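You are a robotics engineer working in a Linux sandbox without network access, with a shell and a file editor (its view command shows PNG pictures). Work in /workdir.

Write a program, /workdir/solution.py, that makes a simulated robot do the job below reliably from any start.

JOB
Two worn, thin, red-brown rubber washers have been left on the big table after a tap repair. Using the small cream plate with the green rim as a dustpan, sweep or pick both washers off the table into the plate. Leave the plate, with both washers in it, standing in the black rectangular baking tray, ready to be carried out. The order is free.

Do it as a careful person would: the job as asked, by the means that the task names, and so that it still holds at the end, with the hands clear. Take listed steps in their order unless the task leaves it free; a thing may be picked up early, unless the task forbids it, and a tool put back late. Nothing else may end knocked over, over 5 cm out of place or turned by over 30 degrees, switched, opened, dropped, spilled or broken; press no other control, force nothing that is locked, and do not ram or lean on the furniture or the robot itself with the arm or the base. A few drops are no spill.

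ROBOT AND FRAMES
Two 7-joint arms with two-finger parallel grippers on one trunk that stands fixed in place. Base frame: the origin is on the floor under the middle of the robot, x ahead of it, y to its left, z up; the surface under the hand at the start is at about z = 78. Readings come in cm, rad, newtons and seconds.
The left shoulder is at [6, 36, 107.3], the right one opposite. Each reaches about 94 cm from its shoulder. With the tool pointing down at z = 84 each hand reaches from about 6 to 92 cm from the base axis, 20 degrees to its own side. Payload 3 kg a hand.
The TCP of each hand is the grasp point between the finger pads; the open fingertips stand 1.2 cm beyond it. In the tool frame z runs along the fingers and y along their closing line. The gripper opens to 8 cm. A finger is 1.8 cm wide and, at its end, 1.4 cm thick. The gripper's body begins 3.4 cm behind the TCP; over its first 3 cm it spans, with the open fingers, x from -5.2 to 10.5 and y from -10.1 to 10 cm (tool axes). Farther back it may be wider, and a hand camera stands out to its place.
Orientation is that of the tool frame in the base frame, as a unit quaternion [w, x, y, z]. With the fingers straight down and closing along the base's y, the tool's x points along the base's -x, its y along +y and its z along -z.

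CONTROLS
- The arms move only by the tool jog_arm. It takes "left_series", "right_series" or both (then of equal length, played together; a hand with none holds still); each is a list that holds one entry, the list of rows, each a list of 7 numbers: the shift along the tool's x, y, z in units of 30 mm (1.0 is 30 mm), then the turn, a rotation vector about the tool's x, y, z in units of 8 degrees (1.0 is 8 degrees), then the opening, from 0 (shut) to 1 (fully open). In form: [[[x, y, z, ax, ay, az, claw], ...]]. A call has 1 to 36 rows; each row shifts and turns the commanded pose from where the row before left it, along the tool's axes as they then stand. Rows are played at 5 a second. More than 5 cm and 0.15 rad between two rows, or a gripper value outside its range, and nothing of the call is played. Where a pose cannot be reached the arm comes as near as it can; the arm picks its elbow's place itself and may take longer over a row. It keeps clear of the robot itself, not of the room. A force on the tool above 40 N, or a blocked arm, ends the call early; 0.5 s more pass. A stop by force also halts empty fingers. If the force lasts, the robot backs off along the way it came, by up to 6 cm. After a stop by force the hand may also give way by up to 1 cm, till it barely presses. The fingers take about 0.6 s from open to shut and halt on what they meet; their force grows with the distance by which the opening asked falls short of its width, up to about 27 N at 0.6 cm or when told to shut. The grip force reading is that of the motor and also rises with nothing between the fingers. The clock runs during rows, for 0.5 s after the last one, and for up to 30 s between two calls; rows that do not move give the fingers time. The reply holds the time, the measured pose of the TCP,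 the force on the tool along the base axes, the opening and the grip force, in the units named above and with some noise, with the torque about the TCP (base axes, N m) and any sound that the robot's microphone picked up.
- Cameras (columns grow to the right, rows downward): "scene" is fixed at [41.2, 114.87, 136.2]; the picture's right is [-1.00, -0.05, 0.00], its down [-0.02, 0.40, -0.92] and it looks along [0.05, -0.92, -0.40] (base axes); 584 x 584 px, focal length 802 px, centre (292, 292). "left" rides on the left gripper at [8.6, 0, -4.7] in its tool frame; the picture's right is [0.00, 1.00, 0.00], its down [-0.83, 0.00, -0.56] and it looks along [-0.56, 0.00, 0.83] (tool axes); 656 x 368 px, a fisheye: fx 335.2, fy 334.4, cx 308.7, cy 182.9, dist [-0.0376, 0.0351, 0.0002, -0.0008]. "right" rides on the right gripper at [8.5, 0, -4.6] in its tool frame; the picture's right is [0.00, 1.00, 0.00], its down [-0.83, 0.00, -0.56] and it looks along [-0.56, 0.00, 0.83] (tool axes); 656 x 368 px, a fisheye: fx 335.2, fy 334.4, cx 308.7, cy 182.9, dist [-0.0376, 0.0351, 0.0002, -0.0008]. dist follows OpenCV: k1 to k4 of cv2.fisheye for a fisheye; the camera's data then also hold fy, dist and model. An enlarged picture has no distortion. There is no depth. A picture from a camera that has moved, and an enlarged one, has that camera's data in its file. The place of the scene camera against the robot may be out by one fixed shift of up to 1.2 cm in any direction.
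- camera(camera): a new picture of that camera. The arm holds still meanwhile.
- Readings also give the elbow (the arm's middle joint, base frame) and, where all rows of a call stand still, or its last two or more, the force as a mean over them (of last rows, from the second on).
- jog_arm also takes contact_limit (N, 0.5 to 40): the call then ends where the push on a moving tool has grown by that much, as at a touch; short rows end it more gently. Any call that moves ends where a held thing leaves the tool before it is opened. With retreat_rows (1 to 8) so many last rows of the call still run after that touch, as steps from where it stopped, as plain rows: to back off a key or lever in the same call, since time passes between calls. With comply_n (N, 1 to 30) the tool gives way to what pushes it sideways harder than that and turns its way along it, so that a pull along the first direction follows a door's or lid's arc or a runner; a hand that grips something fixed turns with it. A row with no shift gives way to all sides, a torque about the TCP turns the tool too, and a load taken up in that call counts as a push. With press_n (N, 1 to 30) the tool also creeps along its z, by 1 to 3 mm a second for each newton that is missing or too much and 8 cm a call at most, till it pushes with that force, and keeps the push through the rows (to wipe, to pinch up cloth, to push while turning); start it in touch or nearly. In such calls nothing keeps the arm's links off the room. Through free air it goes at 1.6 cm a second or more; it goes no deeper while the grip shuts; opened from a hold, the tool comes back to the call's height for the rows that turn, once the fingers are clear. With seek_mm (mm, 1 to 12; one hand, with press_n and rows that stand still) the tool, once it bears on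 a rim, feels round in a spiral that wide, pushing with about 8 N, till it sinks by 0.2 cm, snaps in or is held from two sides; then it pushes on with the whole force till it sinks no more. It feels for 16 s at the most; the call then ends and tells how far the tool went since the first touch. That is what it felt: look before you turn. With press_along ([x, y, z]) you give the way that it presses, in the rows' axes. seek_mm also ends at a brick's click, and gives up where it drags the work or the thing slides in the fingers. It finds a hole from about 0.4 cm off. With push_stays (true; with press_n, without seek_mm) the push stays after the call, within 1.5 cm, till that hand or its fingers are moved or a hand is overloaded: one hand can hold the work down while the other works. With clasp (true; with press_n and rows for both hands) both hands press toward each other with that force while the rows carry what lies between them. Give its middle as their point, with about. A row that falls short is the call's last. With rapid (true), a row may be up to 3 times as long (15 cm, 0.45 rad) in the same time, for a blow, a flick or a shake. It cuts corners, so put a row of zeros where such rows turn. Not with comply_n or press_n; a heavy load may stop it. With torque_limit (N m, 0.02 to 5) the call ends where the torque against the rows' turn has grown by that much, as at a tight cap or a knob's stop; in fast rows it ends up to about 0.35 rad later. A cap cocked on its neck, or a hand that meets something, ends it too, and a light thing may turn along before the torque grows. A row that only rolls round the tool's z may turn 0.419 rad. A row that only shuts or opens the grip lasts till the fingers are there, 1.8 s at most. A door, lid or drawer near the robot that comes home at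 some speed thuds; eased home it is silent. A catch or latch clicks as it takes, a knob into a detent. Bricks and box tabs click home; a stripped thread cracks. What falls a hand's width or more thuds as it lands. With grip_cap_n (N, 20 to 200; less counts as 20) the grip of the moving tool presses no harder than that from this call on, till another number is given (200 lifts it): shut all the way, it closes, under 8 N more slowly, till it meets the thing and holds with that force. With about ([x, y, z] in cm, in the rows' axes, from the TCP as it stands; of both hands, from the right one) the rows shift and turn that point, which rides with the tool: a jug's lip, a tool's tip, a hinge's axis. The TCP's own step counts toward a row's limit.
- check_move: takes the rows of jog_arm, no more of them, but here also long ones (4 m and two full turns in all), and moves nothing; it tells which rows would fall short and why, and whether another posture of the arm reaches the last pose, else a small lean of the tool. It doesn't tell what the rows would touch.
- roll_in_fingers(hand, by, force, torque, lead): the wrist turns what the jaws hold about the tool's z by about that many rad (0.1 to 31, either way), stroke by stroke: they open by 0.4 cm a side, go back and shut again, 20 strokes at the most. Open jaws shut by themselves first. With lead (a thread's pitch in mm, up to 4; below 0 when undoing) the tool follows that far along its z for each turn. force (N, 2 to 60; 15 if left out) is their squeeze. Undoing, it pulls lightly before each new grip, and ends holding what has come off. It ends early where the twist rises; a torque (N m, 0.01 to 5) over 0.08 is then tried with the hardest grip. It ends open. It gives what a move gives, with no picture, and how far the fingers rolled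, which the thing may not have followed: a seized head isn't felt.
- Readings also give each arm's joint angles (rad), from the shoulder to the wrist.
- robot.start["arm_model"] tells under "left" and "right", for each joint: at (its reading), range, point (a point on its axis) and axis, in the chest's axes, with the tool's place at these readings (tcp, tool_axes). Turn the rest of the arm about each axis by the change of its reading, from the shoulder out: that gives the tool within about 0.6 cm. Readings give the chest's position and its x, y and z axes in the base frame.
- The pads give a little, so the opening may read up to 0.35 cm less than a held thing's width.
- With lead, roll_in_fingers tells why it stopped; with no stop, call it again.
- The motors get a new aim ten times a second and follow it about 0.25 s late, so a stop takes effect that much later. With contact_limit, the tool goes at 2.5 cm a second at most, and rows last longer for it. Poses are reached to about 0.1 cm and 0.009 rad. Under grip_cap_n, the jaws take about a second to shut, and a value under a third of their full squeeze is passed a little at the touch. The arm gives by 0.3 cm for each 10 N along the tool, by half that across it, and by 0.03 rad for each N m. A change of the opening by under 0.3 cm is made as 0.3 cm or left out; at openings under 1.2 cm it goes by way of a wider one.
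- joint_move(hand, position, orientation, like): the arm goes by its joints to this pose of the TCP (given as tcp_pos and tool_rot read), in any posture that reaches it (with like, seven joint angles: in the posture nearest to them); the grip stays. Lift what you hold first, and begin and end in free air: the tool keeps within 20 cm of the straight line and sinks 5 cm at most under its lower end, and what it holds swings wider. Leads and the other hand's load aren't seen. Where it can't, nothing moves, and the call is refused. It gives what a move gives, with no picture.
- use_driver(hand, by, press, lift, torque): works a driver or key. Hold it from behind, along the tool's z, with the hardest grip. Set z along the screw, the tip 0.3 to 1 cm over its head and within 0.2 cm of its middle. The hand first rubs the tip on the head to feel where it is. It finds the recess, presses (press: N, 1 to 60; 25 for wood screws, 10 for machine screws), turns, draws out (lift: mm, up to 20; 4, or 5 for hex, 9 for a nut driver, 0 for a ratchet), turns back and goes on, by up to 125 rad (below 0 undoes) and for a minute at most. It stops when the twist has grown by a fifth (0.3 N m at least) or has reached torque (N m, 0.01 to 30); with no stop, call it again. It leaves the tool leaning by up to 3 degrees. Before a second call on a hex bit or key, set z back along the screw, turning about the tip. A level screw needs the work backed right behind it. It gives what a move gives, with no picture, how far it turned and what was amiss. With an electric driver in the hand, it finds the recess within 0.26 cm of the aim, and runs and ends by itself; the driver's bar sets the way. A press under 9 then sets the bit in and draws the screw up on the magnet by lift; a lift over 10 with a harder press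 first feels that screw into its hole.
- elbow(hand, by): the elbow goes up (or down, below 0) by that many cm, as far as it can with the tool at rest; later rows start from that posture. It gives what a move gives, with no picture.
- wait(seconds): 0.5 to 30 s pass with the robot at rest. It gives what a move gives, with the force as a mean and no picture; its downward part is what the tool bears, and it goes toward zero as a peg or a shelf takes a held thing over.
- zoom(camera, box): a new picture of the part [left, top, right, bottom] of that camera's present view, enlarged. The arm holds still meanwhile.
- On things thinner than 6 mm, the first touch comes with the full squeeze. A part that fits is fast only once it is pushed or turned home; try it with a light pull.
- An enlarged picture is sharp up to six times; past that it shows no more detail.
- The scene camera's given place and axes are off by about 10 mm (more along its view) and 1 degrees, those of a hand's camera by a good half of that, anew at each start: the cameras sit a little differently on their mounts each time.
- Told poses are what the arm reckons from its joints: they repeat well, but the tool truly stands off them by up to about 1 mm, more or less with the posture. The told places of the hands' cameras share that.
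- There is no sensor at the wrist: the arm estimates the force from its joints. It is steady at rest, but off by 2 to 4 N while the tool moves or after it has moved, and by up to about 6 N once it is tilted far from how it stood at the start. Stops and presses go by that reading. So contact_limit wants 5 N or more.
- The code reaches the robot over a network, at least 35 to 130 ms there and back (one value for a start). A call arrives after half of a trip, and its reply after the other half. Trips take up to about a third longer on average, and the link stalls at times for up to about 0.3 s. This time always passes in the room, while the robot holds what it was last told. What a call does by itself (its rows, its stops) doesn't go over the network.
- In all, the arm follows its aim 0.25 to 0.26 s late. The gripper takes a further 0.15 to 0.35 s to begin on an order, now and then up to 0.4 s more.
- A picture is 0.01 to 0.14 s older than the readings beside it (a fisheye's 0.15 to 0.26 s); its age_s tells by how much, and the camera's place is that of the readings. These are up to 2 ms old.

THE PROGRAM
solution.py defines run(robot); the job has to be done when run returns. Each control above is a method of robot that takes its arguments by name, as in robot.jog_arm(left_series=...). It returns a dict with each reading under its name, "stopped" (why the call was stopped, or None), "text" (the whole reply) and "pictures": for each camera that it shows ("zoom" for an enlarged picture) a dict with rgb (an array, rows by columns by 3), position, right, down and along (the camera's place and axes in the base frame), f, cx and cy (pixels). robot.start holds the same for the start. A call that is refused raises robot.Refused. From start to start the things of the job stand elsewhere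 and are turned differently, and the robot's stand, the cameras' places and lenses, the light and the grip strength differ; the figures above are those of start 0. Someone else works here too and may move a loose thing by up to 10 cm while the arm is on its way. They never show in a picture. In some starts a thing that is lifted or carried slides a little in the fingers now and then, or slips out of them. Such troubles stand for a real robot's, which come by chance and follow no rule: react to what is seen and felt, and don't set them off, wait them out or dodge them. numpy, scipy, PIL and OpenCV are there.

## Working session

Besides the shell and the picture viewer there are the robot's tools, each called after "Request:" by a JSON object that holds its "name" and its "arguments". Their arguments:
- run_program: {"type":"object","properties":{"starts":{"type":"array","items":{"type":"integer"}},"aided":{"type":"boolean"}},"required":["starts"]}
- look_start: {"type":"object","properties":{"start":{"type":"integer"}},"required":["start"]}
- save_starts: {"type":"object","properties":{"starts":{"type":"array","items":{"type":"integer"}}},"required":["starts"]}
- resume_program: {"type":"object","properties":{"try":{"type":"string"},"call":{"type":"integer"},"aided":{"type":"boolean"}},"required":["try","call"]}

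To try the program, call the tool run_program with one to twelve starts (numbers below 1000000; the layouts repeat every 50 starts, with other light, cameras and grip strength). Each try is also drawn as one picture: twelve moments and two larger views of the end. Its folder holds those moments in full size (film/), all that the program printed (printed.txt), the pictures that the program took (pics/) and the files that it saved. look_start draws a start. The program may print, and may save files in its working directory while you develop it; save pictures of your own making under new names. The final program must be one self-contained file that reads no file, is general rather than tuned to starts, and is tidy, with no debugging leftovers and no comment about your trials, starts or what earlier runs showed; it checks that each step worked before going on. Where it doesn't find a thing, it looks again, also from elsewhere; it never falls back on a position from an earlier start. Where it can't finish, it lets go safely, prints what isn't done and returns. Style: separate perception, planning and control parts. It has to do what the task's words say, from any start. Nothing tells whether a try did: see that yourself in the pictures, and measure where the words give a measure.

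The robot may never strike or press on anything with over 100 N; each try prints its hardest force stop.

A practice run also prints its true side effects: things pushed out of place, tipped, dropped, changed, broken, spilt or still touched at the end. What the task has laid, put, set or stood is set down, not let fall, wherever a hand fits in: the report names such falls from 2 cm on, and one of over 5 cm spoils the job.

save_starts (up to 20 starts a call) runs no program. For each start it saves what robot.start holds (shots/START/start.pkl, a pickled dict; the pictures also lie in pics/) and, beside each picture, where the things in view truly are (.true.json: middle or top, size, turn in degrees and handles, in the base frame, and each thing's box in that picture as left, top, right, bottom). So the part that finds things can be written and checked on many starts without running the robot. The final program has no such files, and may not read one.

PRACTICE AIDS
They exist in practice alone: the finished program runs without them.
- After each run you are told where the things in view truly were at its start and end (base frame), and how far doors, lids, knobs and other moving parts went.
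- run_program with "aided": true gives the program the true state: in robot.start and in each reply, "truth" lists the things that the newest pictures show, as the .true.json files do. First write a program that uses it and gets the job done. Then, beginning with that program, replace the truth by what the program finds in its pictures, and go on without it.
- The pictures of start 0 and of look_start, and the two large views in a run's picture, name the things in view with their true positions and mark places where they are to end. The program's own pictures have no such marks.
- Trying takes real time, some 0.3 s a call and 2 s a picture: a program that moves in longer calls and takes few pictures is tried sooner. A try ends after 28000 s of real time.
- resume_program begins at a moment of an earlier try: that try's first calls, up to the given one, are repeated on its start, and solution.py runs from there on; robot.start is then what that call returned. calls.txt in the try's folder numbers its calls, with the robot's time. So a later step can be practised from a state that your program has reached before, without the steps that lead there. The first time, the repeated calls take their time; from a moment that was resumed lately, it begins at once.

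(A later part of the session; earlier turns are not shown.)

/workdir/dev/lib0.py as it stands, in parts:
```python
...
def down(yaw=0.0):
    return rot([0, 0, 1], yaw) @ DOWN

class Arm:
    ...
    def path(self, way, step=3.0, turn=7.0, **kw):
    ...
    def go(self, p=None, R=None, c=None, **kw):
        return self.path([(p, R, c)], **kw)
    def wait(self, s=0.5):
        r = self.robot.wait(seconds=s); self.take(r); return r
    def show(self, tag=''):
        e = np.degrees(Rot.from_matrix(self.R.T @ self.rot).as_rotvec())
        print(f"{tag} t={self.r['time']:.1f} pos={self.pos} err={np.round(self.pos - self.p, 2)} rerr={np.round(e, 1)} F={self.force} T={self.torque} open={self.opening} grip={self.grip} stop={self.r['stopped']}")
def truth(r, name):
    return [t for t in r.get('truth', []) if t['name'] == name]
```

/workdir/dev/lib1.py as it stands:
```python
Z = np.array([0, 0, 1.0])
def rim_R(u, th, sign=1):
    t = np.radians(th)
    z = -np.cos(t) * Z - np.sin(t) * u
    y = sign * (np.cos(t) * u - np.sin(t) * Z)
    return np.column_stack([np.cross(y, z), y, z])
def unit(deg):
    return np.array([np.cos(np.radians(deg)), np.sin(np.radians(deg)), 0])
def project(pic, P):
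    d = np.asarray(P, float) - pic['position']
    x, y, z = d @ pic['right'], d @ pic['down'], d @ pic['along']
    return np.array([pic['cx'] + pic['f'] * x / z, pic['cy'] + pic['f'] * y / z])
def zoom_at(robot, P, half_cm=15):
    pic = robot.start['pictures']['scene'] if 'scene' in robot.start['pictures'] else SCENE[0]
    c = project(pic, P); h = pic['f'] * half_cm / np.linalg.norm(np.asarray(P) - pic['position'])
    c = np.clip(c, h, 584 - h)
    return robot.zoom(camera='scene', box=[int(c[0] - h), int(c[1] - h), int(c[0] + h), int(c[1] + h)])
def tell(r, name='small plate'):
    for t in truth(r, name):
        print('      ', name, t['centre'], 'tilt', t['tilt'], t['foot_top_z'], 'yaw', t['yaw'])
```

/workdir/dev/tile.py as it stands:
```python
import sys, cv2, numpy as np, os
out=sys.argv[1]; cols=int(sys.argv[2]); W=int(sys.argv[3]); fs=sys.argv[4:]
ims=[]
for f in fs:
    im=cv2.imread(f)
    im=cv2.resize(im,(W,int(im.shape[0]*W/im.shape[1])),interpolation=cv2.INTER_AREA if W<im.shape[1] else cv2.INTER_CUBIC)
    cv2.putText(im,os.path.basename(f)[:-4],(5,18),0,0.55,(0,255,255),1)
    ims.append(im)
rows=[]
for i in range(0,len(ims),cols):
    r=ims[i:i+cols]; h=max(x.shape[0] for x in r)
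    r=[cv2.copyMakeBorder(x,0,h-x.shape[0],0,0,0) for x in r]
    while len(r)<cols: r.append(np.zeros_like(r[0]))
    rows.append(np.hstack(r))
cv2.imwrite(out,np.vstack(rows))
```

View /workdir/dev/t.png

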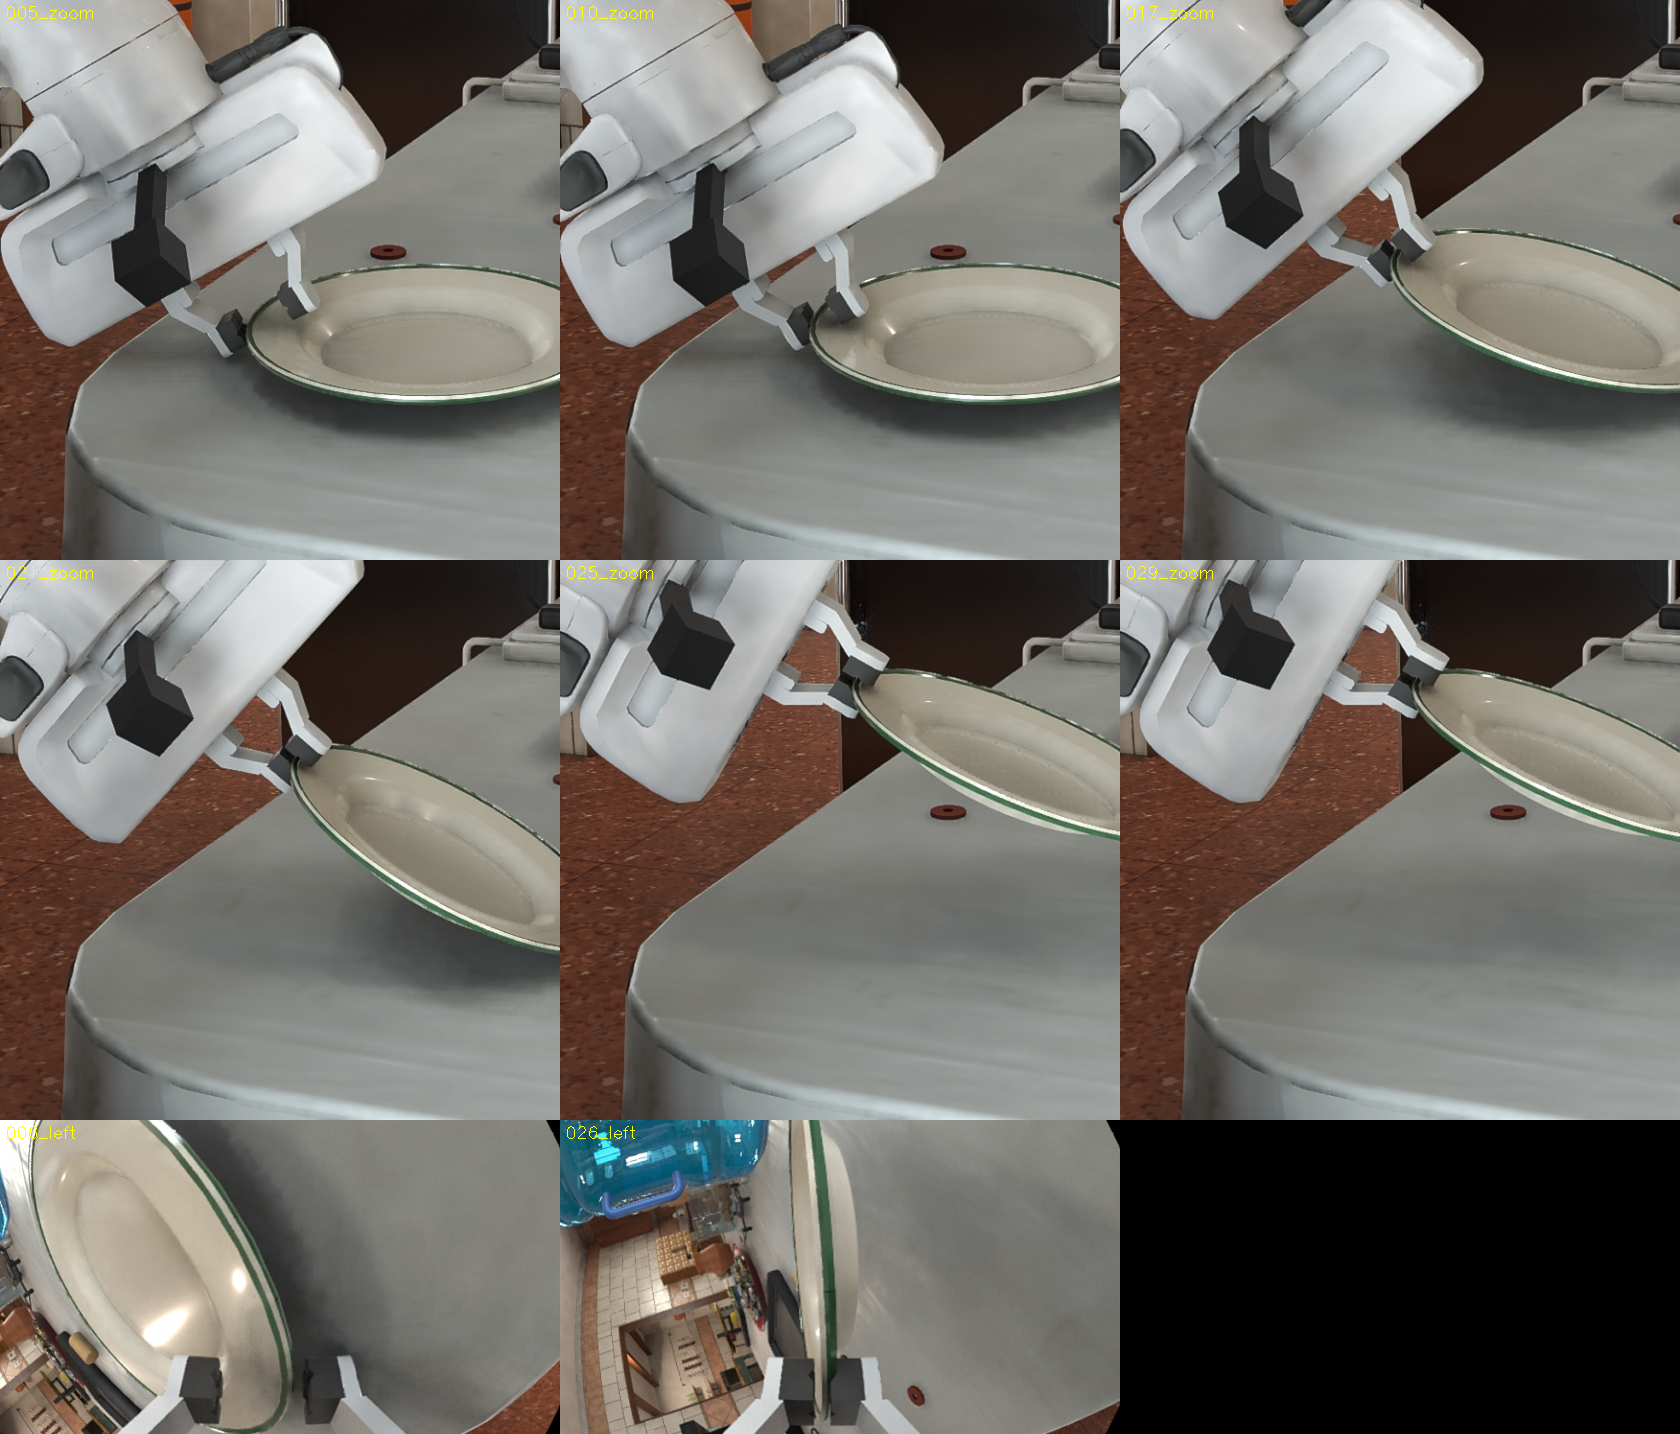

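```bash
cd /workdir; cat > dev/e3.py <<'E'
def roll_pose(c, u, phi, th, r0, h0, sign):
    """TCP when the plate is rolled by phi about its far foot edge."""
    p = np.radians(phi); a = r0 + 5.3
    return c + (a * np.cos(p) - h0 * np.sin(p) - 5.3) * u + (a * np.sin(p) + h0 * np.cos(p)) * Z, rim_R(u, th, sign)
def run(robot):
    L, Rr = Arm(robot, 'left'), Arm(robot, 'right')
    Rr.go([28, -42, 116])
    pl = np.array(truth(robot.start, 'small plate')[0]['centre']); pl[2] = 78.05
    tr = np.array(truth(robot.start, 'baking tray')[0]['centre']); tr[2] = 78.4
    ws = [np.array(t['centre']) for t in truth(robot.start, 'tap washer')]
    u = unit(150); sg = -1
    th0 = 24; w0 = 3.0
    t = np.radians(th0)
    hT = 0.12 + (w0 / 2 + 1.4) * np.sin(t) + 1.2 * np.cos(t)
    rT = 9.5 + (hT - 1.95) * np.tan(t) - (w0 / 2 - 0.35) / np.cos(t)
    print('hT', hT, 'rT', rT)
    R = rim_R(u, th0, sg)
    g = pl + rT * u + hT * Z
    L.path([(g + 16 * Z, rim_R(u, 0, sg), w0 / 8), (g - 4 * R[:, 2], R, None)]); L.show('pre'); print(L.q)
    L.go(g, step=0.4, contact_limit=6); L.show('at'); 
    tell(zoom_at(robot, pl + 8 * u + 3 * Z, 8))
    L.go(c=0); L.wait(1); L.show('shut')
    tell(zoom_at(robot, pl + 8 * u + 3 * Z, 8))
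    for phi, th in [(3, 27), (6, 30), (10, 35), (15, 40), (20, 44), (25, 47), (29, 47)]:
        L.go(*roll_pose(pl, u, phi, th, rT + 0.5 * min(1, phi / 20), hT, sg), step=0.4, turn=1.5); L.show(f'phi {phi} th {th}'); tell(L.r)
    tell(zoom_at(robot, L.p, 8))
    L.go(L.p + 3.5 * Z, step=0.6); L.show('up'); tell(L.r)
    robot.camera(camera='left')
    h = L.p[2]
    u2 = unit(180)
    p, R = roll_pose(tr, u2, 29, 47, rT + 0.5, hT, sg)
    L.go([p[0], p[1], h], R, step=1.5, turn=3); L.show('over'); tell(zoom_at(robot, tr + 8 * u2 + 3 * Z, 20)); print(L.q)
    robot.camera(camera='left')
    for phi, th in [(29, 47), (25, 47), (20, 43), (15, 37), (10, 30), (5, 24), (2, 20), (0, 18)]:
        L.go(*roll_pose(tr, u2, phi, th, rT + 0.5, hT + 0.1, sg), step=0.4, turn=1.5); L.show(f'phi {phi} th {th}'); tell(L.r)
    tell(zoom_at(robot, tr + 8 * u2 + 3 * Z, 12))
    L.go(c=3.5 / 8); L.wait(1); L.show('open'); tell(L.r)
    L.go(L.p - 4 * L.R[:, 2], step=0.6); L.go(L.p + 8 * Z, down(0)); tell(zoom_at(robot, tr + 8 * u2 + 3 * Z, 20))
    pc = np.array(truth(L.r, 'small plate')[0]['centre'])
    for i, w in enumerate(ws):
        L.path([([w[0], w[1], 90], down(0), 4.0 / 8), ([w[0], w[1], 80.5], None, None)]); L.wait()
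        robot.camera(camera='left')
        L.go([w[0], w[1], 78.6], step=0.1, contact_limit=5); L.show('touch')
        L.go(L.p + 0.05 * Z); L.show('lifted')
        L.go(c=0 if i == 0 else 2.0 / 8); L.wait(1); L.show('shut'); tell(L.r, 'tap washer')
        zoom_at(robot, w, 5)
        L.go(L.p + 4 * Z, step=0.5); L.show('up'); tell(L.r, 'tap washer')
        robot.camera(camera='left')
        d = pc + [-2 + 4 * i, 0, 0]
        L.path([([d[0], d[1], 83.3], None, None), ([d[0], d[1], 81.3], None, None)], step=2); L.wait()
        L.go([d[0], d[1], 79.3], step=0.1, contact_limit=5); L.show('touch'); tell(L.r, 'tap washer')
        L.go(L.p + 0.1 * Z); L.go(c=3.4 / 8); L.wait(0.8); L.go(L.p + 10 * Z)
        tell(robot.camera(camera='left'), 'tap washer')
E
cat dev/lib0.py dev/lib1.py dev/e3.py > solution.py
```

```text
(no output)
```

Request:
{"name": "run_program", "arguments": {"starts": [5], "aided": true}}

```text
start 5: the program ran to its end; ended at 116 s after 70 calls; force stops 0; side effects: none; picture: runs/005_start5/film.png
truly, at the start (base frame, cm): tap washer middle [60.5, 2.7, 78.1], turned -141.0 degrees; small plate middle [39.9, -14.9, 79.2], turned 172.0 degrees; tap washer middle [45.7, 2.0, 78.1], turned 126.0 degrees; baking tray middle [84.1, 9.2, 79.2], turned -139.0 degrees; empty carboy middle [72.4, -40.0, 103.0], turned 103.0 degrees; cork middle [65.7, -9.1, 79.2], turned 45.0 degrees; glass stopper middle [86.0, -32.5, 84.7], turned 45.0 degrees
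truly, at the end (base frame, cm): tap washer middle [82.0, 8.7, 79.3], turned -136.0 degrees; small plate middle [86.8, 9.0, 79.6], turned -157.0 degrees; tap washer middle [45.7, 2.0, 78.1], turned 126.0 degrees; baking tray middle [84.1, 9.2, 79.2], turned -139.0 degrees; cork middle [65.7, -9.1, 79.2], turned 45.0 degrees; wrapped sweet middle [102.3, -4.7, 80.8], turned -97.0 degrees; wrapped sweet middle [103.9, -1.2, 79.2], turned -122.0 degrees; wrapped sweet middle [106.3, 1.8, 80.8], turned -147.0 degrees; wrapped sweet middle [106.4, -3.1, 82.4], turned -143.0 degrees; wrapped sweet middle [103.1, -8.5, 79.2], turned -73.0 degrees; wrapped sweet middle [110.1, 2.7, 79.2], turned -172.0 degrees; wrapped sweet middle [104.8, -11.9, 80.8], turned -43.0 degrees; wrapped sweet middle [107.4, -9.3, 79.2], turned -47.0 degrees; wrapped sweet middle [108.0, -9.7, 80.8], turned -36.0 degrees; wrapped sweet middle [111.0, -5.7, 82.4], turned -129.0 degrees; wrapped sweet middle [108.4, -10.3, 82.4], turned -51.0 degrees
; the commanded pose now lies on the row's line, as far along as the tool got
lifted t=63.1 pos=[60.47  2.71 79.25] err=[ 0.   -0.01 -0.05] rerr=[0. 0. 0.] F=[ 0.2 -0.8  1.5] T=[-0.02 -0.24 -0.07] open=3.9 grip=0.1 stop=None
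shut t=66.0 pos=[60.47  2.71 79.25] err=[ 0.   -0.01 -0.05] rerr=[0. 0. 0.] F=[ 0.3 -0.9  1.2] T=[-0.02 -0.25 -0.06] open=2.26 grip=22.2 stop=None
       tap washer [60.5, 2.7, 78.2] tilt 0 [78.0, 78.4] yaw -141.0
       tap washer [45.7, 2.0, 78.1] tilt 0 [78.0, 78.3] yaw 126.0
up t=68.4 pos=[60.48  2.75 83.3 ] err=[0.01 0.03 0.  ] rerr=[0. 0. 0.] F=[-0.9 -0.3 -0.6] T=[-0.08 -0.21  0.  ] open=2.26 grip=21.9 stop=None
       tap washer [60.5, 2.8, 82.3] tilt 0 [82.1, 82.4] yaw -141.0
       tap washer [45.7, 2.0, 78.1] tilt 0 [78.0, 78.3] yaw 126.0
touch t=77.7 pos=[81.78  8.74 81.24] err=[-3.12 -0.46  1.94] rerr=[ 0.1  0.2 -0.2] F=[ 0.1 -0.8  0.7] T=[-0.11 -0.1  -0.02] open=2.26 grip=22.2 stop=None
       tap washer [81.8, 8.8, 80.2] tilt 0 [80.0, 80.3] yaw -140.0
       tap washer [45.7, 2.0, 78.1] tilt 0 [78.0, 78.3] yaw 126.0
       tap washer [82.0, 8.7, 79.3] tilt 11 [78.8, 79.7] yaw -136.0
       tap washer [45.7, 2.0, 78.1] tilt 0 [78.0, 78.3] yaw 126.0
touch t=93.6 pos=[42.7   1.37 80.56] err=[-3.   -0.63  1.96] rerr=[ 0.2  0.3 -0.2] F=[-0.2 -0.5  0.2] T=[ 0.06 -0.22  0.03] open=3.97 grip=0.1 stop=None
lifted t=94.5 pos=[42.7   1.38 80.57] err=[-3.   -0.62  1.92] rerr=[ 0.2  0.3 -0.2] F=[-0.2 -0.5  0.3] T=[ 0.06 -0.22  0.03] open=3.97 grip=0.1 stop=None
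shut t=97.3 pos=[42.7   1.37 80.57] err=[-3.   -0.63  1.92] rerr=[ 0.2  0.3 -0.2] F=[-0.2 -0.5  0.2] T=[ 0.07 -0.23  0.03] open=1.98 grip=0.0 stop=None
       tap washer [82.0, 8.7, 79.3] tilt 11 [78.8, 79.7] yaw -136.0
       tap washer [45.7, 2.0, 78.1] tilt 0 [78.0, 78.3] yaw 126.0
up t=99.7 pos=[42.67  1.39 84.64] err=[-3.03 -0.61  1.99] rerr=[ 0.2  0.3 -0.2] F=[-0.3 -0.3 -0.7] T=[-0.14 -0.25 -0.02] open=1.98 grip=0.0 stop=None
       tap washer [82.0, 8.7, 79.3] tilt 11 [78.8, 79.7] yaw -136.0
       tap washer [45.7, 2.0, 78.1] tilt 0 [78.0, 78.3] yaw 126.0
touch t=110.7 pos=[81.62  8.15 83.01] err=[-7.28 -1.05  3.71] rerr=[ 0.2  0.3 -0.2] F=[ 0.1 -0.3  1. ] T=[ 0.05 -0.21  0.02] open=1.98 grip=0.0 stop=None
       tap washer [82.0, 8.7, 79.3] tilt 11 [78.8, 79.7] yaw -136.0
       tap washer [45.7, 2.0, 78.1] tilt 0 [78.0, 78.3] yaw 126.0
       tap washer [82.0, 8.7, 79.3] tilt 11 [78.8, 79.7] yaw -136.0
       tap washer [45.7, 2.0, 78.1] tilt 0 [78.0, 78.3] yaw 126.0
```

```bash
cd /workdir; R=runs/005_start5; head -52 $R/printed.txt | cut -c1-170; python3 dev/tile.py dev/t.png 3 520 $(ls $R/pics/*zoom.png | sed -n '1,6p') $(ls $R/pics/*left.png | sed -n '3p;4p;5p')
```

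```text
hT 2.3957908140909416 rT 8.439647137798378
pre t=8.4 pos=[31.21 -9.91 84.03] err=[ 0.03 -0.04 -0.07] rerr=[-0.1  0.2 -0.2] F=[0.7 0.5 0.8] T=[-0.09  0.07 -0.12] open=3.02 grip=0.1 stop=None
[ 1.002  0.323 -0.017  2.382 -1.255  0.188  0.112]
at t=11.2 pos=[ 32.52 -10.67  80.45] err=[-0.07  0.01  0.  ] rerr=[ 0.2  0.1 -0.1] F=[0.6 0.4 0.3] T=[-0.15  0.01 -0.12] open=3.02 grip=0.0 stop=None
       small plate [39.9, -14.9, 79.2] tilt 0 [78.0, 80.4] yaw 172.0
shut t=14.3 pos=[ 32.54 -10.71  80.62] err=[-0.05 -0.03  0.17] rerr=[-0.5  0.2 -0.3] F=[0.5 0.9 3. ] T=[-0.31 -0.23 -0.18] open=1.98 grip=21.8 stop=None
       small plate [40.0, -14.9, 79.3] tilt 1 [77.9, 80.6] yaw 172.0
phi 3 th 27 t=15.4 pos=[ 32.69 -10.83  81.39] err=[ 0.04 -0.12  0.22] rerr=[-1.  -0.1  0. ] F=[-1.   0.5  2.7] T=[-0.15 -0.51 -0.16] open=1.61 grip=22.3 stop=None
       small plate [40.3, -15.1, 79.5] tilt 4 [77.5, 81.6] yaw 172.0
phi 6 th 30 t=16.6 pos=[ 32.73 -10.8   81.97] err=[-0.01 -0.03  0.09] rerr=[-0.6 -0.1  0. ] F=[0.1 1.1 3. ] T=[-0.22 -0.2  -0.09] open=1.41 grip=22.2 stop=None
       small plate [40.3, -15.1, 79.8] tilt 6 [77.2, 82.3] yaw 172.0
phi 10 th 35 t=18.2 pos=[ 32.86 -10.92  82.86] err=[-0.06 -0.05  0.02] rerr=[-0.6 -0.2 -0.1] F=[0.8 0.8 2.4] T=[-0.14 -0.16 -0.04] open=1.1 grip=22.1 stop=None
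       small plate [40.5, -15.2, 80.1] tilt 10 [76.8, 83.4] yaw 173.0
phi 15 th 40 t=19.6 pos=[ 33.18 -11.06  84.04] err=[-0.04 -0.02  0.02] rerr=[-0.3  0.1  0.1] F=[ 1.9 -0.1  2.4] T=[-0.05  0.16 -0.14] open=0.84 grip=22.2 stop=None
       small plate [40.7, -15.4, 80.5] tilt 15 [76.1, 84.9] yaw 173.0
phi 20 th 44 t=21.1 pos=[ 33.53 -11.31  85.21] err=[-0.08 -0.04  0.04] rerr=[-0.2  0.  -0.1] F=[2.2 0.9 2.8] T=[-0.14  0.18 -0.28] open=0.61 grip=21.7 stop=None
       small plate [40.9, -15.4, 80.9] tilt 20 [75.5, 86.4] yaw 174.0
phi 25 th 47 t=22.5 pos=[ 34.11 -11.65  86.21] err=[-0.08 -0.05 -0.03] rerr=[-0.2 -0.  -0. ] F=[1.3 0.9 1.5] T=[-0.2   0.05 -0.2 ] open=0.46 grip=22.4 stop=None
       small plate [41.1, -15.6, 81.3] tilt 25 [75.0, 87.7] yaw 174.0
phi 29 th 47 t=23.7 pos=[ 34.66 -11.84  86.91] err=[-0.05  0.06 -0.14] rerr=[ 0.5 -0.1  0. ] F=[ 1.2  0.8 -2.3] T=[ 0.05  0.42 -0.21] open=0.44 grip=22.4 stop=None
       small plate [41.5, -15.7, 81.7] tilt 28 [74.9, 88.5] yaw 175.0
       small plate [41.5, -15.7, 81.7] tilt 28 [74.9, 88.5] yaw 175.0
up t=25.7 pos=[ 34.71 -11.85  90.54] err=[-0.    0.05 -0.01] rerr=[-0.2 -0.  -0. ] F=[ 0.3  0.6 -2.3] T=[ 0.17  0.34 -0.11] open=0.44 grip=22.4 stop=None
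       small plate [41.6, -15.7, 85.4] tilt 27 [78.6, 92.1] yaw 175.0
over t=33.1 pos=[78.01  9.2  90.42] err=[-0.1   0.   -0.13] rerr=[ 0.2 -0.1 -0.3] F=[ 1.3  0.8 -2.1] T=[-0.11  0.49  0.03] open=0.44 grip=22.0 stop=None
       small plate [85.9, 9.4, 85.2] tilt 28 [78.3, 92.0] yaw -155.0
[ 0.536  0.731 -0.298  1.635 -1.281  0.087  0.07 ]
phi 29 th 47 t=35.6 pos=[78.06  9.2  87.36] err=[-0.1   0.   -0.13] rerr=[ 0.1 -0.  -0.2] F=[ 0.9 -0.7 -0.7] T=[0.06 0.4  0.05] open=0.44 grip=22.2 stop=None
       small plate [85.9, 9.3, 82.1] tilt 28 [75.3, 88.9] yaw -155.0
phi 25 th 47 t=36.8 pos=[77.6   9.11 86.69] err=[ 0.05 -0.09  0.01] rerr=[-0.4 -0.1 -0.3] F=[0.9 1.  1. ] T=[-0.13 -0.13 -0.21] open=0.44 grip=21.8 stop=None
       small plate [85.6, 9.2, 81.8] tilt 25 [75.4, 88.2] yaw -156.0
phi 20 th 43 t=38.2 pos=[76.91  9.11 85.71] err=[ 0.04 -0.09  0.09] rerr=[-0.6 -0.3 -0. ] F=[2.6 1.1 2.3] T=[-0.12 -0.15 -0.01] open=0.61 grip=21.5 stop=None
       small plate [85.3, 9.2, 81.4] tilt 21 [75.9, 86.9] yaw -156.0
phi 15 th 37 t=39.9 pos=[76.28  9.13 84.56] err=[-0.01 -0.07  0.06] rerr=[-0.6 -0.2  0.2] F=[ 1.4 -0.4  2. ] T=[ 0.04 -0.17  0.03] open=0.84 grip=22.2 stop=None
       small plate [85.0, 9.2, 80.9] tilt 15 [76.5, 85.3] yaw -157.0
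phi 10 th 30 t=41.5 pos=[75.75  9.15 83.38] err=[-0.06 -0.05  0.05] rerr=[-0.7 -0.4  0.2] F=[1.4 0.6 2.6] T=[-0.03 -0.31 -0.02] open=1.04 grip=22.2 stop=None
       small plate [84.7, 9.2, 80.4] tilt 9 [77.2, 83.6] yaw -158.0
phi 5 th 24 t=43.0 pos=[75.35  9.1  82.12] err=[-0.08 -0.1  -0.01] rerr=[-0.5 -0.2  0.1] F=[-0.5 -0.9  0.8] T=[ 0.06  0.08 -0.05] open=0.8 grip=22.2 stop=None
       small plate [84.9, 9.2, 79.8] tilt 2 [78.1, 81.5] yaw -158.0
phi 2 th 20 t=44.6 pos=[75.3   9.15 81.84] err=[0. 0. 0.] rerr=[0. 0. 0.] F=[1.3 0.1 2.3] T=[-0.02  0.03 -0.01] open=0.0 grip=16.5 stop=stopped in row 3 (left hand): the 
       small plate [85.4, 9.3, 79.6] tilt 0 [78.4, 80.8] yaw -158.0
phi 0 th 18 t=45.8 pos=[75.13  9.08 81.06] err=[-0.03 -0.12  0.16] rerr=[-0.2  0.  -0. ] F=[-0.8  0.4  4.6] T=[-0.15  0.08  0.09] open=0.0 grip=15.7 stop=None
       small plate [85.3, 9.3, 80.5] tilt 10 [77.1, 84.0] yaw -157.0
       small plate [85.3, 9.3, 80.6] tilt 11 [77.1, 84.1] yaw -157.0
open t=49.3 pos=[75.1   9.04 81.21] err=[-0.06 -0.16  0.31] rerr=[-0.6 -0.1 -0. ] F=[0.  0.4 4.3] T=[-0.13 -0.13 -0.03] open=3.51 grip=0.8 stop=None
       small plate [87.0, 9.3, 79.6] tilt 0 [78.4, 80.8] yaw -157.0
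       small plate [86.9, 9.2, 79.6] tilt 0 [78.4, 80.8] yaw -158.0
touch t=62.3 pos=[60.47  2.72 79.25] err=[0. 0. 0.] rerr=[0. 0. 0.] F=[ 0.1 -0.5  1.7] T=[-0.03 -0.25 -0.07] open=3.9 grip=0.1 stop=stopped in row 14 (left hand): the for
lifted t=63.1 pos=[60.47  2.71 79.25] err=[ 0.   -0.01 -0.05] rerr=[0. 0. 0.] F=[ 0.2 -0.8  1.5] T=[-0.02 -0.24 -0.07] open=3.9 grip=0.1 stop=None
shut t=66.0 pos=[60.47  2.71 79.25] err=[ 0.   -0.01 -0.05] rerr=[0. 0. 0.] F=[ 0.3 -0.9  1.2] T=[-0.02 -0.25 -0.06] open=2.26 grip=22.2 stop=None
       tap washer [60.5, 2.7, 78.2] tilt 0 [78.0, 78.4] yaw -141.0
       tap washer [45.7, 2.0, 78.1] tilt 0 [78.0, 78.3] yaw 126.0
```

View /workdir/dev/t.png

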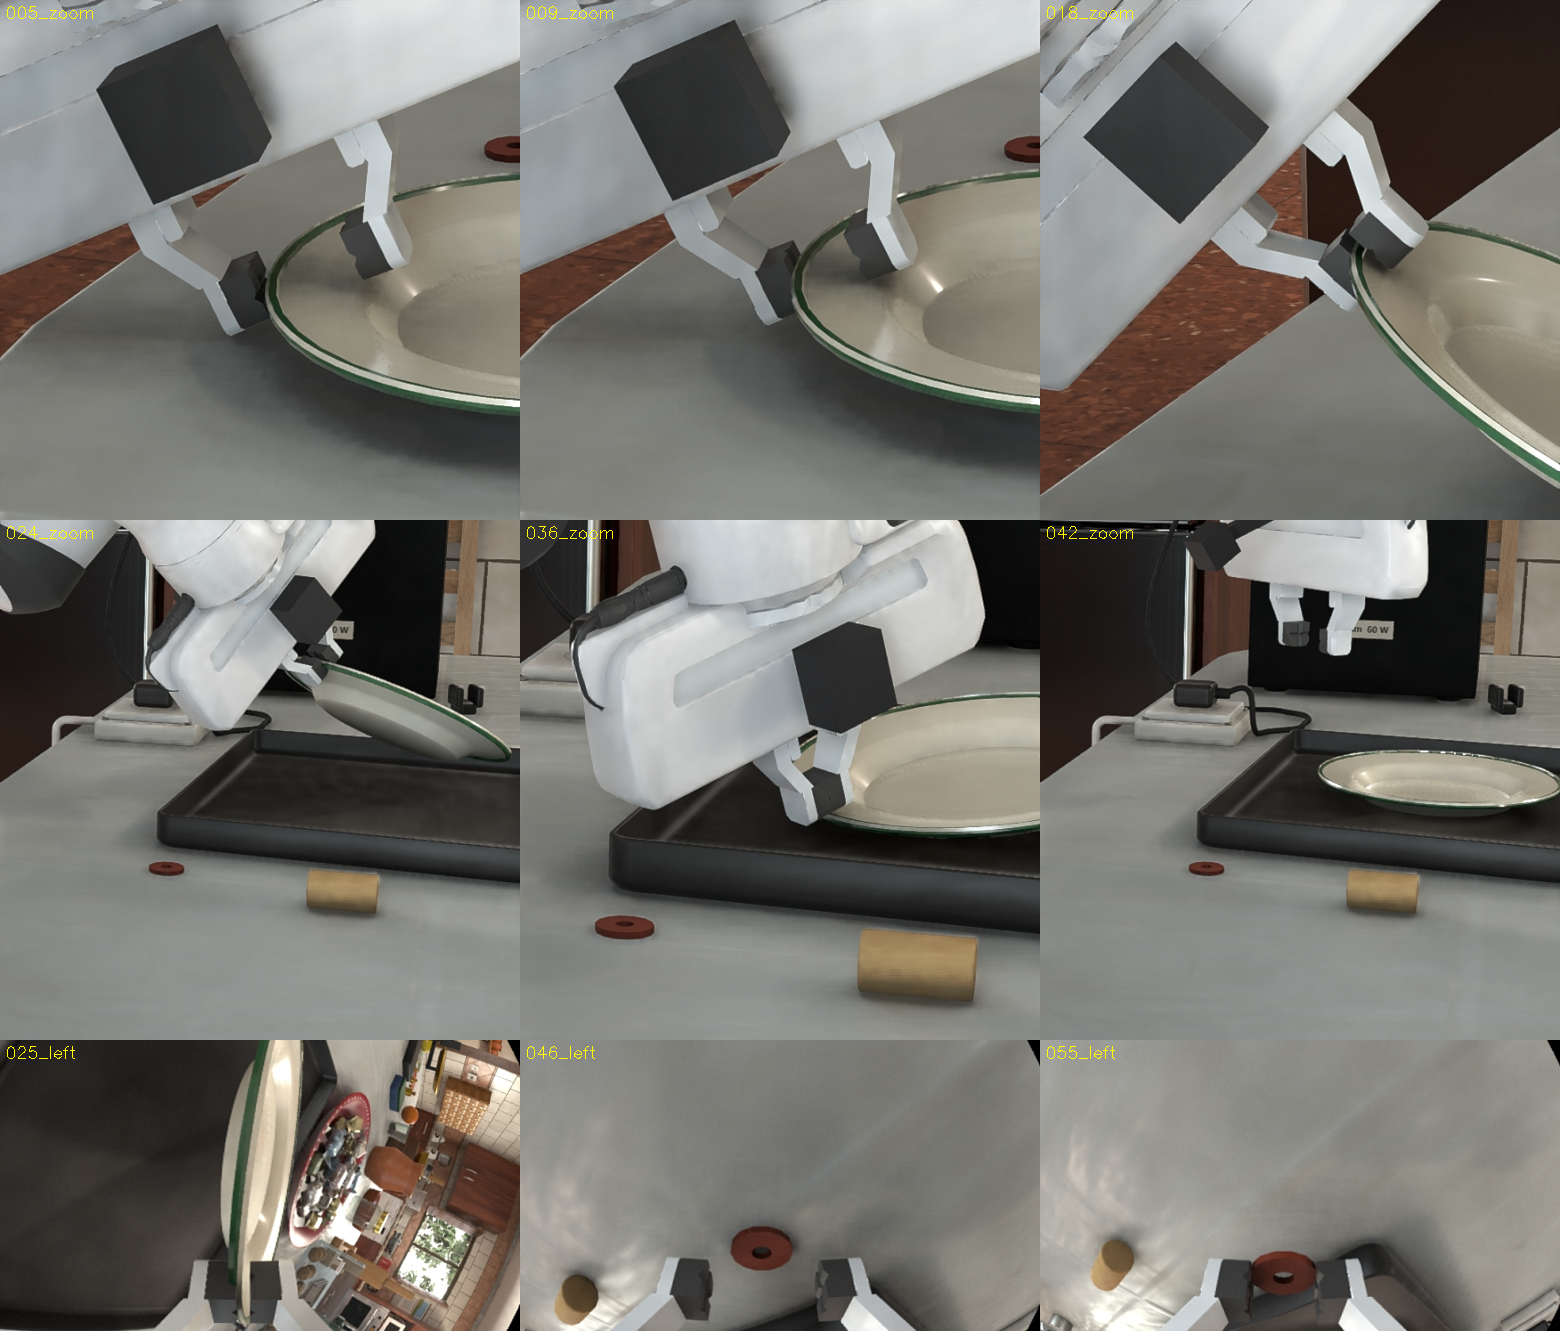

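```bash
cd /workdir; python3 dev/tile.py dev/t.png 3 520 shots/{21,23,24}/pics/000_scene.png shots/{21,23,24}/pics/000_left.png shots/{21,23,24}/pics/000_right.png shots/{10,18,29}/pics/000_left.png
cat > dev/e4.py <<'E'
def run(robot):
    L, Rr = Arm(robot, 'left'), Arm(robot, 'right')
    Rr.go([28, -42, 116])
    rows, *_ = L.rows([([70, 10, 90], None, None), ([88, 10, 82], None, None), ([60, -20, 82], down(-90), None), ([30, 20, 85], rim_R(unit(180), 50, -1), None)], step=30, turn=60)
    r = robot.check_move(left_series=[rows]); print(len(rows), r)
    rows, *_ = L.rows([([70, 10, 90], None, None)], step=30, turn=60)
    r = robot.check_move(left_series=[rows]); print(len(rows), r)
    r = L.go([87, 5, 92]); print(r['text']); L.show()
    r = L.go([60, 5, 92]); L.show()
E
cat dev/lib0.py dev/lib1.py dev/e4.py > solution.py
```

```text
(no output)
```

View /workdir/dev/t.png

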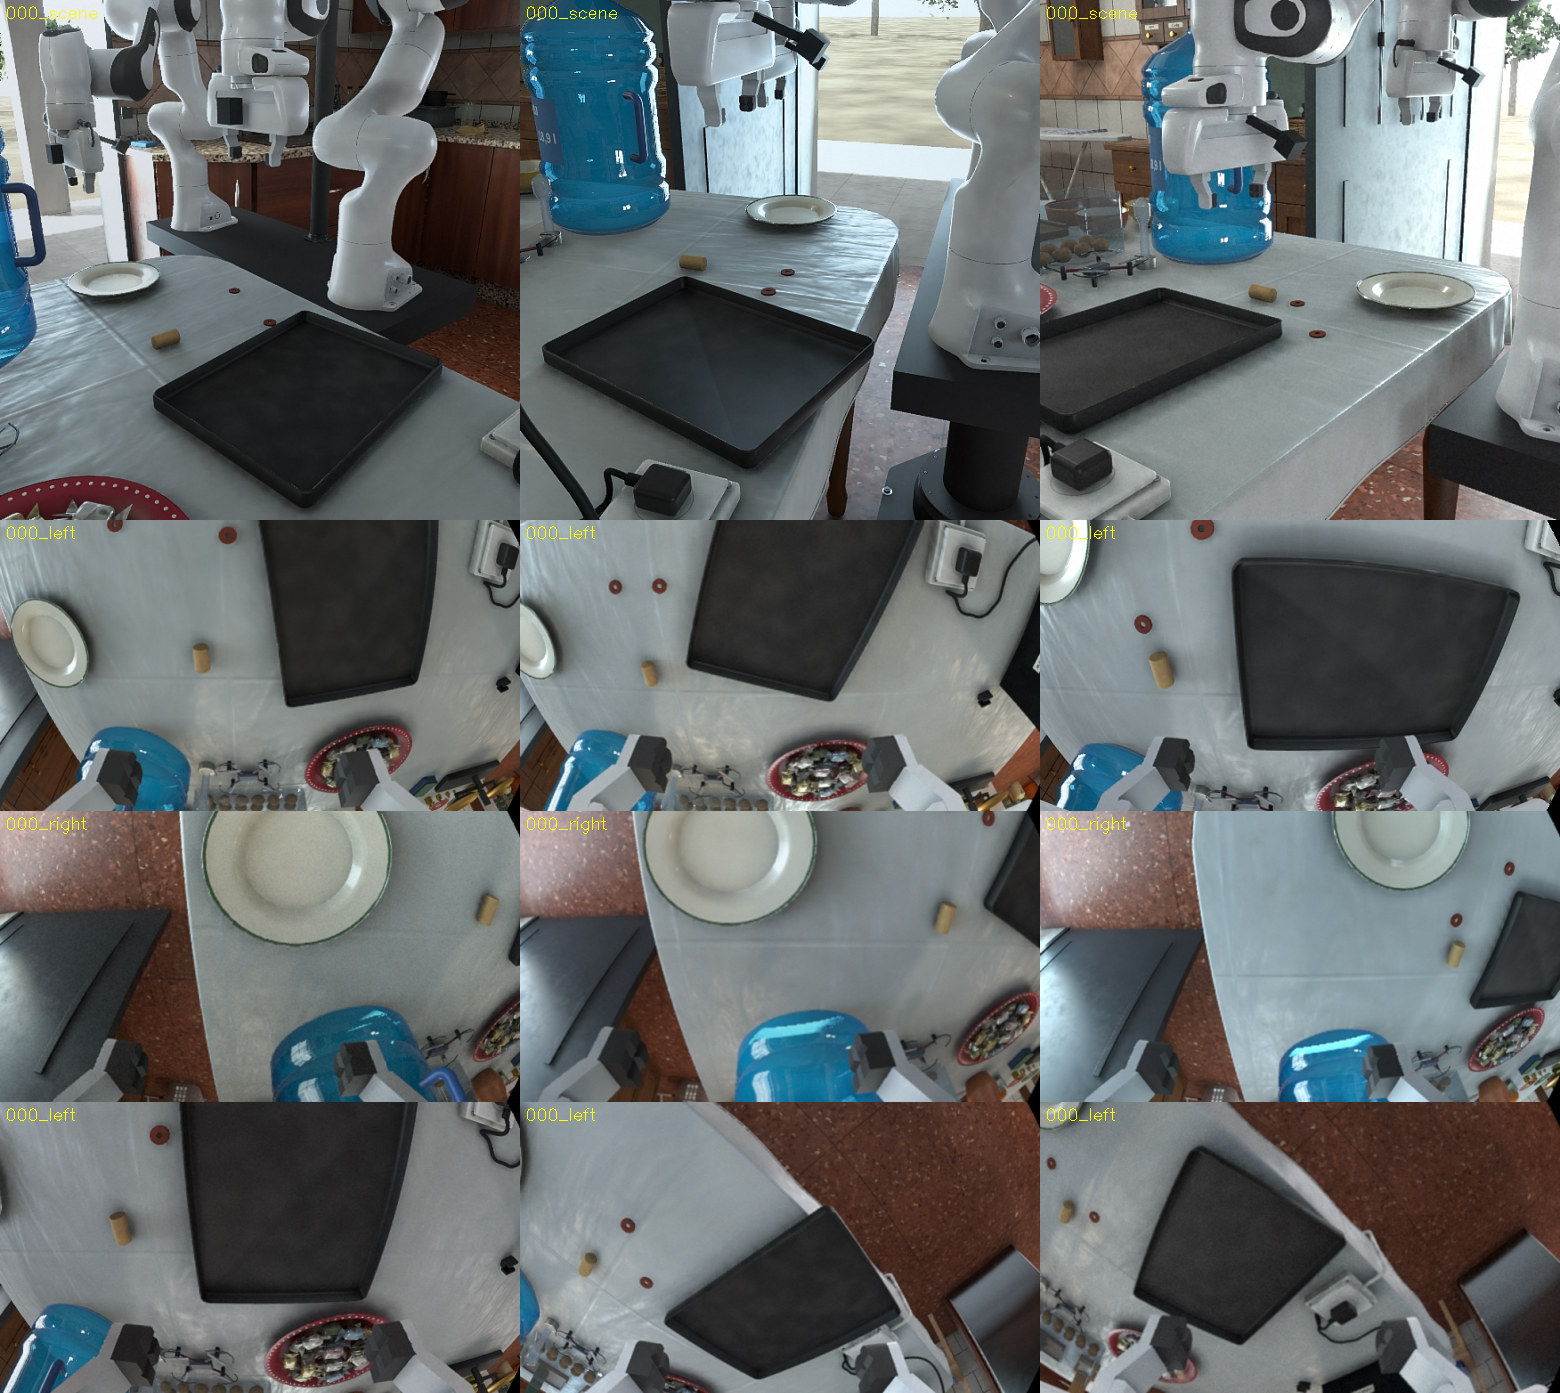

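Request:
{"name": "run_program", "arguments": {"starts": [5], "aided": true}}

```text
start 5: the program ran to its end; ended at 9 s after 5 calls; force stops 0; side effects: none; picture: runs/006_start5/film.png
truly, at the start (base frame, cm): tap washer middle [60.5, 2.7, 78.1], turned -141.0 degrees; small plate middle [39.9, -14.9, 79.2], turned 172.0 degrees; tap washer middle [45.7, 2.0, 78.1], turned 126.0 degrees; baking tray middle [84.1, 9.2, 79.2], turned -139.0 degrees; empty carboy middle [72.4, -40.0, 103.0], turned 103.0 degrees; cork middle [65.7, -9.1, 79.2], turned 45.0 degrees; glass stopper middle [86.0, -32.5, 84.7], turned 45.0 degrees
truly, at the end (base frame, cm): tap washer middle [60.5, 2.7, 78.1], turned -141.0 degrees; small plate middle [39.9, -14.9, 79.2], turned 172.0 degrees; tap washer middle [45.7, 2.0, 78.1], turned 126.0 degrees; baking tray middle [84.1, 9.2, 79.2], turned -139.0 degrees; cork middle [65.7, -9.1, 79.2], turned 45.0 degrees
ll plate', 'centre': [39.9, -14.9, 79.2], 'size': [19.0, 19.0, 2.4], 'yaw': 172.0, 'tilt': 0, 'foot_top_z': [78.0, 80.4]}, {'name': 'tap washer', 'centre': [45.7, 2.0, 78.1], 'size': [2.4, 2.3, 0.3], 'yaw': 126.0, 'tilt': 0, 'foot_top_z': [78.0, 78.3]}, {'name': 'baking tray', 'centre': [84.1, 9.2, 79.2], 'size': [34.0, 26.0, 2.5], 'yaw': -139.0, 'tilt': 0, 'foot_top_z': [78.0, 80.5]}, {'name': 'cork', 'centre': [65.7, -9.1, 79.2], 'size': [2.4, 2.4, 4.2], 'yaw': 45.0, 'tilt': 90, 'foot_top_z': [77.7, 80.6]}], 'pictures': {}}
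1 {'stopped': None, 'text': 'every row is in reach', 'every row is in reach': '', 'truth': [{'name': 'tap washer', 'centre': [60.5, 2.7, 78.1], 'size': [2.4, 2.3, 0.3], 'yaw': -141.0, 'tilt': 0, 'foot_top_z': [78.0, 78.3]}, {'name': 'small plate', 'centre': [39.9, -14.9, 79.2], 'size': [19.0, 19.0, 2.4], 'yaw': 172.0, 'tilt': 0, 'foot_top_z': [78.0, 80.4]}, {'name': 'tap washer', 'centre': [45.7, 2.0, 78.1], 'size': [2.4, 2.3, 0.3], 'yaw': 126.0, 'tilt': 0, 'foot_top_z': [78.0, 78.3]}, {'name': 'baking tray', 'centre': [84.1, 9.2, 79.2], 'size': [34.0, 26.0, 2.5], 'yaw': -139.0, 'tilt': 0, 'foot_top_z': [78.0, 80.5]}, {'name': 'cork', 'centre': [65.7, -9.1, 79.2], 'size': [2.4, 2.4, 4.2], 'yaw': 45.0, 'tilt': 90, 'foot_top_z': [77.7, 80.6]}], 'pictures': {}}
time: 6.4
left_tcp_pos: [81.08, 7.22, 93.14]
left_tool_rot: [0.0, 0.001, 1.0, -0.001]
left_contact_force: [-0.8, -0.1, 0.6]
left_ft_torque: [0.03, -0.23, -0.13]
left_opening: 8.0
left_grip_force: 0.1
left_joint angles: [0.342, 1.19, 0.075, 0.532, -0.07, 1.422, 0.379]
left_elbow: [36.31, 24.5, 111.4]
left hand out of reach, approached as far as the arm can: row 12 (row 12: the arm is stretched; short by 0.5 cm and 0.0 rad)
right_tcp_pos: [27.99, -42.03, 116.1]
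right_tool_rot: [0.0, 0.0, 1.0, 0.0]
right_contact_force: [-0.3, 0.6, -0.2]
right_ft_torque: [0.06, -0.04, -0.01]
right_opening: 8.0
right_grip_force: 0.0
right_joint angles: [0.047, -1.129, -0.194, 2.677, -0.175, 1.585, -0.038]
right_elbow: [-19.02, -38.8, 128.08]
left joints allow a turn about the tool's z of: [4.014, -1.745]
chest position: [-0.0, 0.0, 107.3]
chest axes: [[1.0, 0.0, 0.0001], [0.0, 1.0, 0.0001], [-0.0001, -0.0001, 1.0]]
 t=6.4 pos=[81.08  7.22 93.14] err=[-5.92  2.22  1.14] rerr=[ 0.1 -0.   0. ] F=[-0.8 -0.1  0.6] T=[ 0.03 -0.23 -0.13] open=8.0 grip=0.1 stop=None
 t=9.2 pos=[54.12  7.23 93.04] err=[-5.88  2.23  1.04] rerr=[ 0.1 -0.1 -0.1] F=[ 0.7 -0.2  0.1] T=[-0.08 -0.02 -0.06] open=8.0 grip=0.1 stop=None
```

```bash
cd /workdir; head -1 runs/006_start5/printed.txt | cut -c1-1200; cat runs/006_start5/calls.txt | cut -c1-300
```

```text
6 {'stopped': None, 'text': 'left hand would fall short: row 2, 3, 6 (row 2: the arm is stretched; short by 6.1 cm and 0.0 rad; another posture of the arm reaches the last pose)', 'left hand would fall short': 'row 2, 3, 6 (row 2: the arm is stretched; short by 6.1 cm and 0.0 rad; another posture of the arm reaches the last pose)', 'truth': [{'name': 'tap washer', 'centre': [60.5, 2.7, 78.1], 'size': [2.4, 2.3, 0.3], 'yaw': -141.0, 'tilt': 0, 'foot_top_z': [78.0, 78.3]}, {'name': 'small plate', 'centre': [39.9, -14.9, 79.2], 'size': [19.0, 19.0, 2.4], 'yaw': 172.0, 'tilt': 0, 'foot_top_z': [78.0, 80.4]}, {'name': 'tap washer', 'centre': [45.7, 2.0, 78.1], 'size': [2.4, 2.3, 0.3], 'yaw': 126.0, 'tilt': 0, 'foot_top_z': [78.0, 78.3]}, {'name': 'baking tray', 'centre': [84.1, 9.2, 79.2], 'size': [34.0, 26.0, 2.5], 'yaw': -139.0, 'tilt': 0, 'foot_top_z': [78.0, 80.5]}, {'name': 'cork', 'centre': [65.7, -9.1, 79.2], 'size':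 [2.4, 2.4, 4.2], 'yaw': 45.0, 'tilt': 90, 'foot_top_z': [77.7, 80.6]}], 'pictures': {}}
1 3.0 s jog_arm
2 3.1 s check_move
3 3.3 s check_move
4 6.4 s jog_arm
5 9.2 s jog_arm
```

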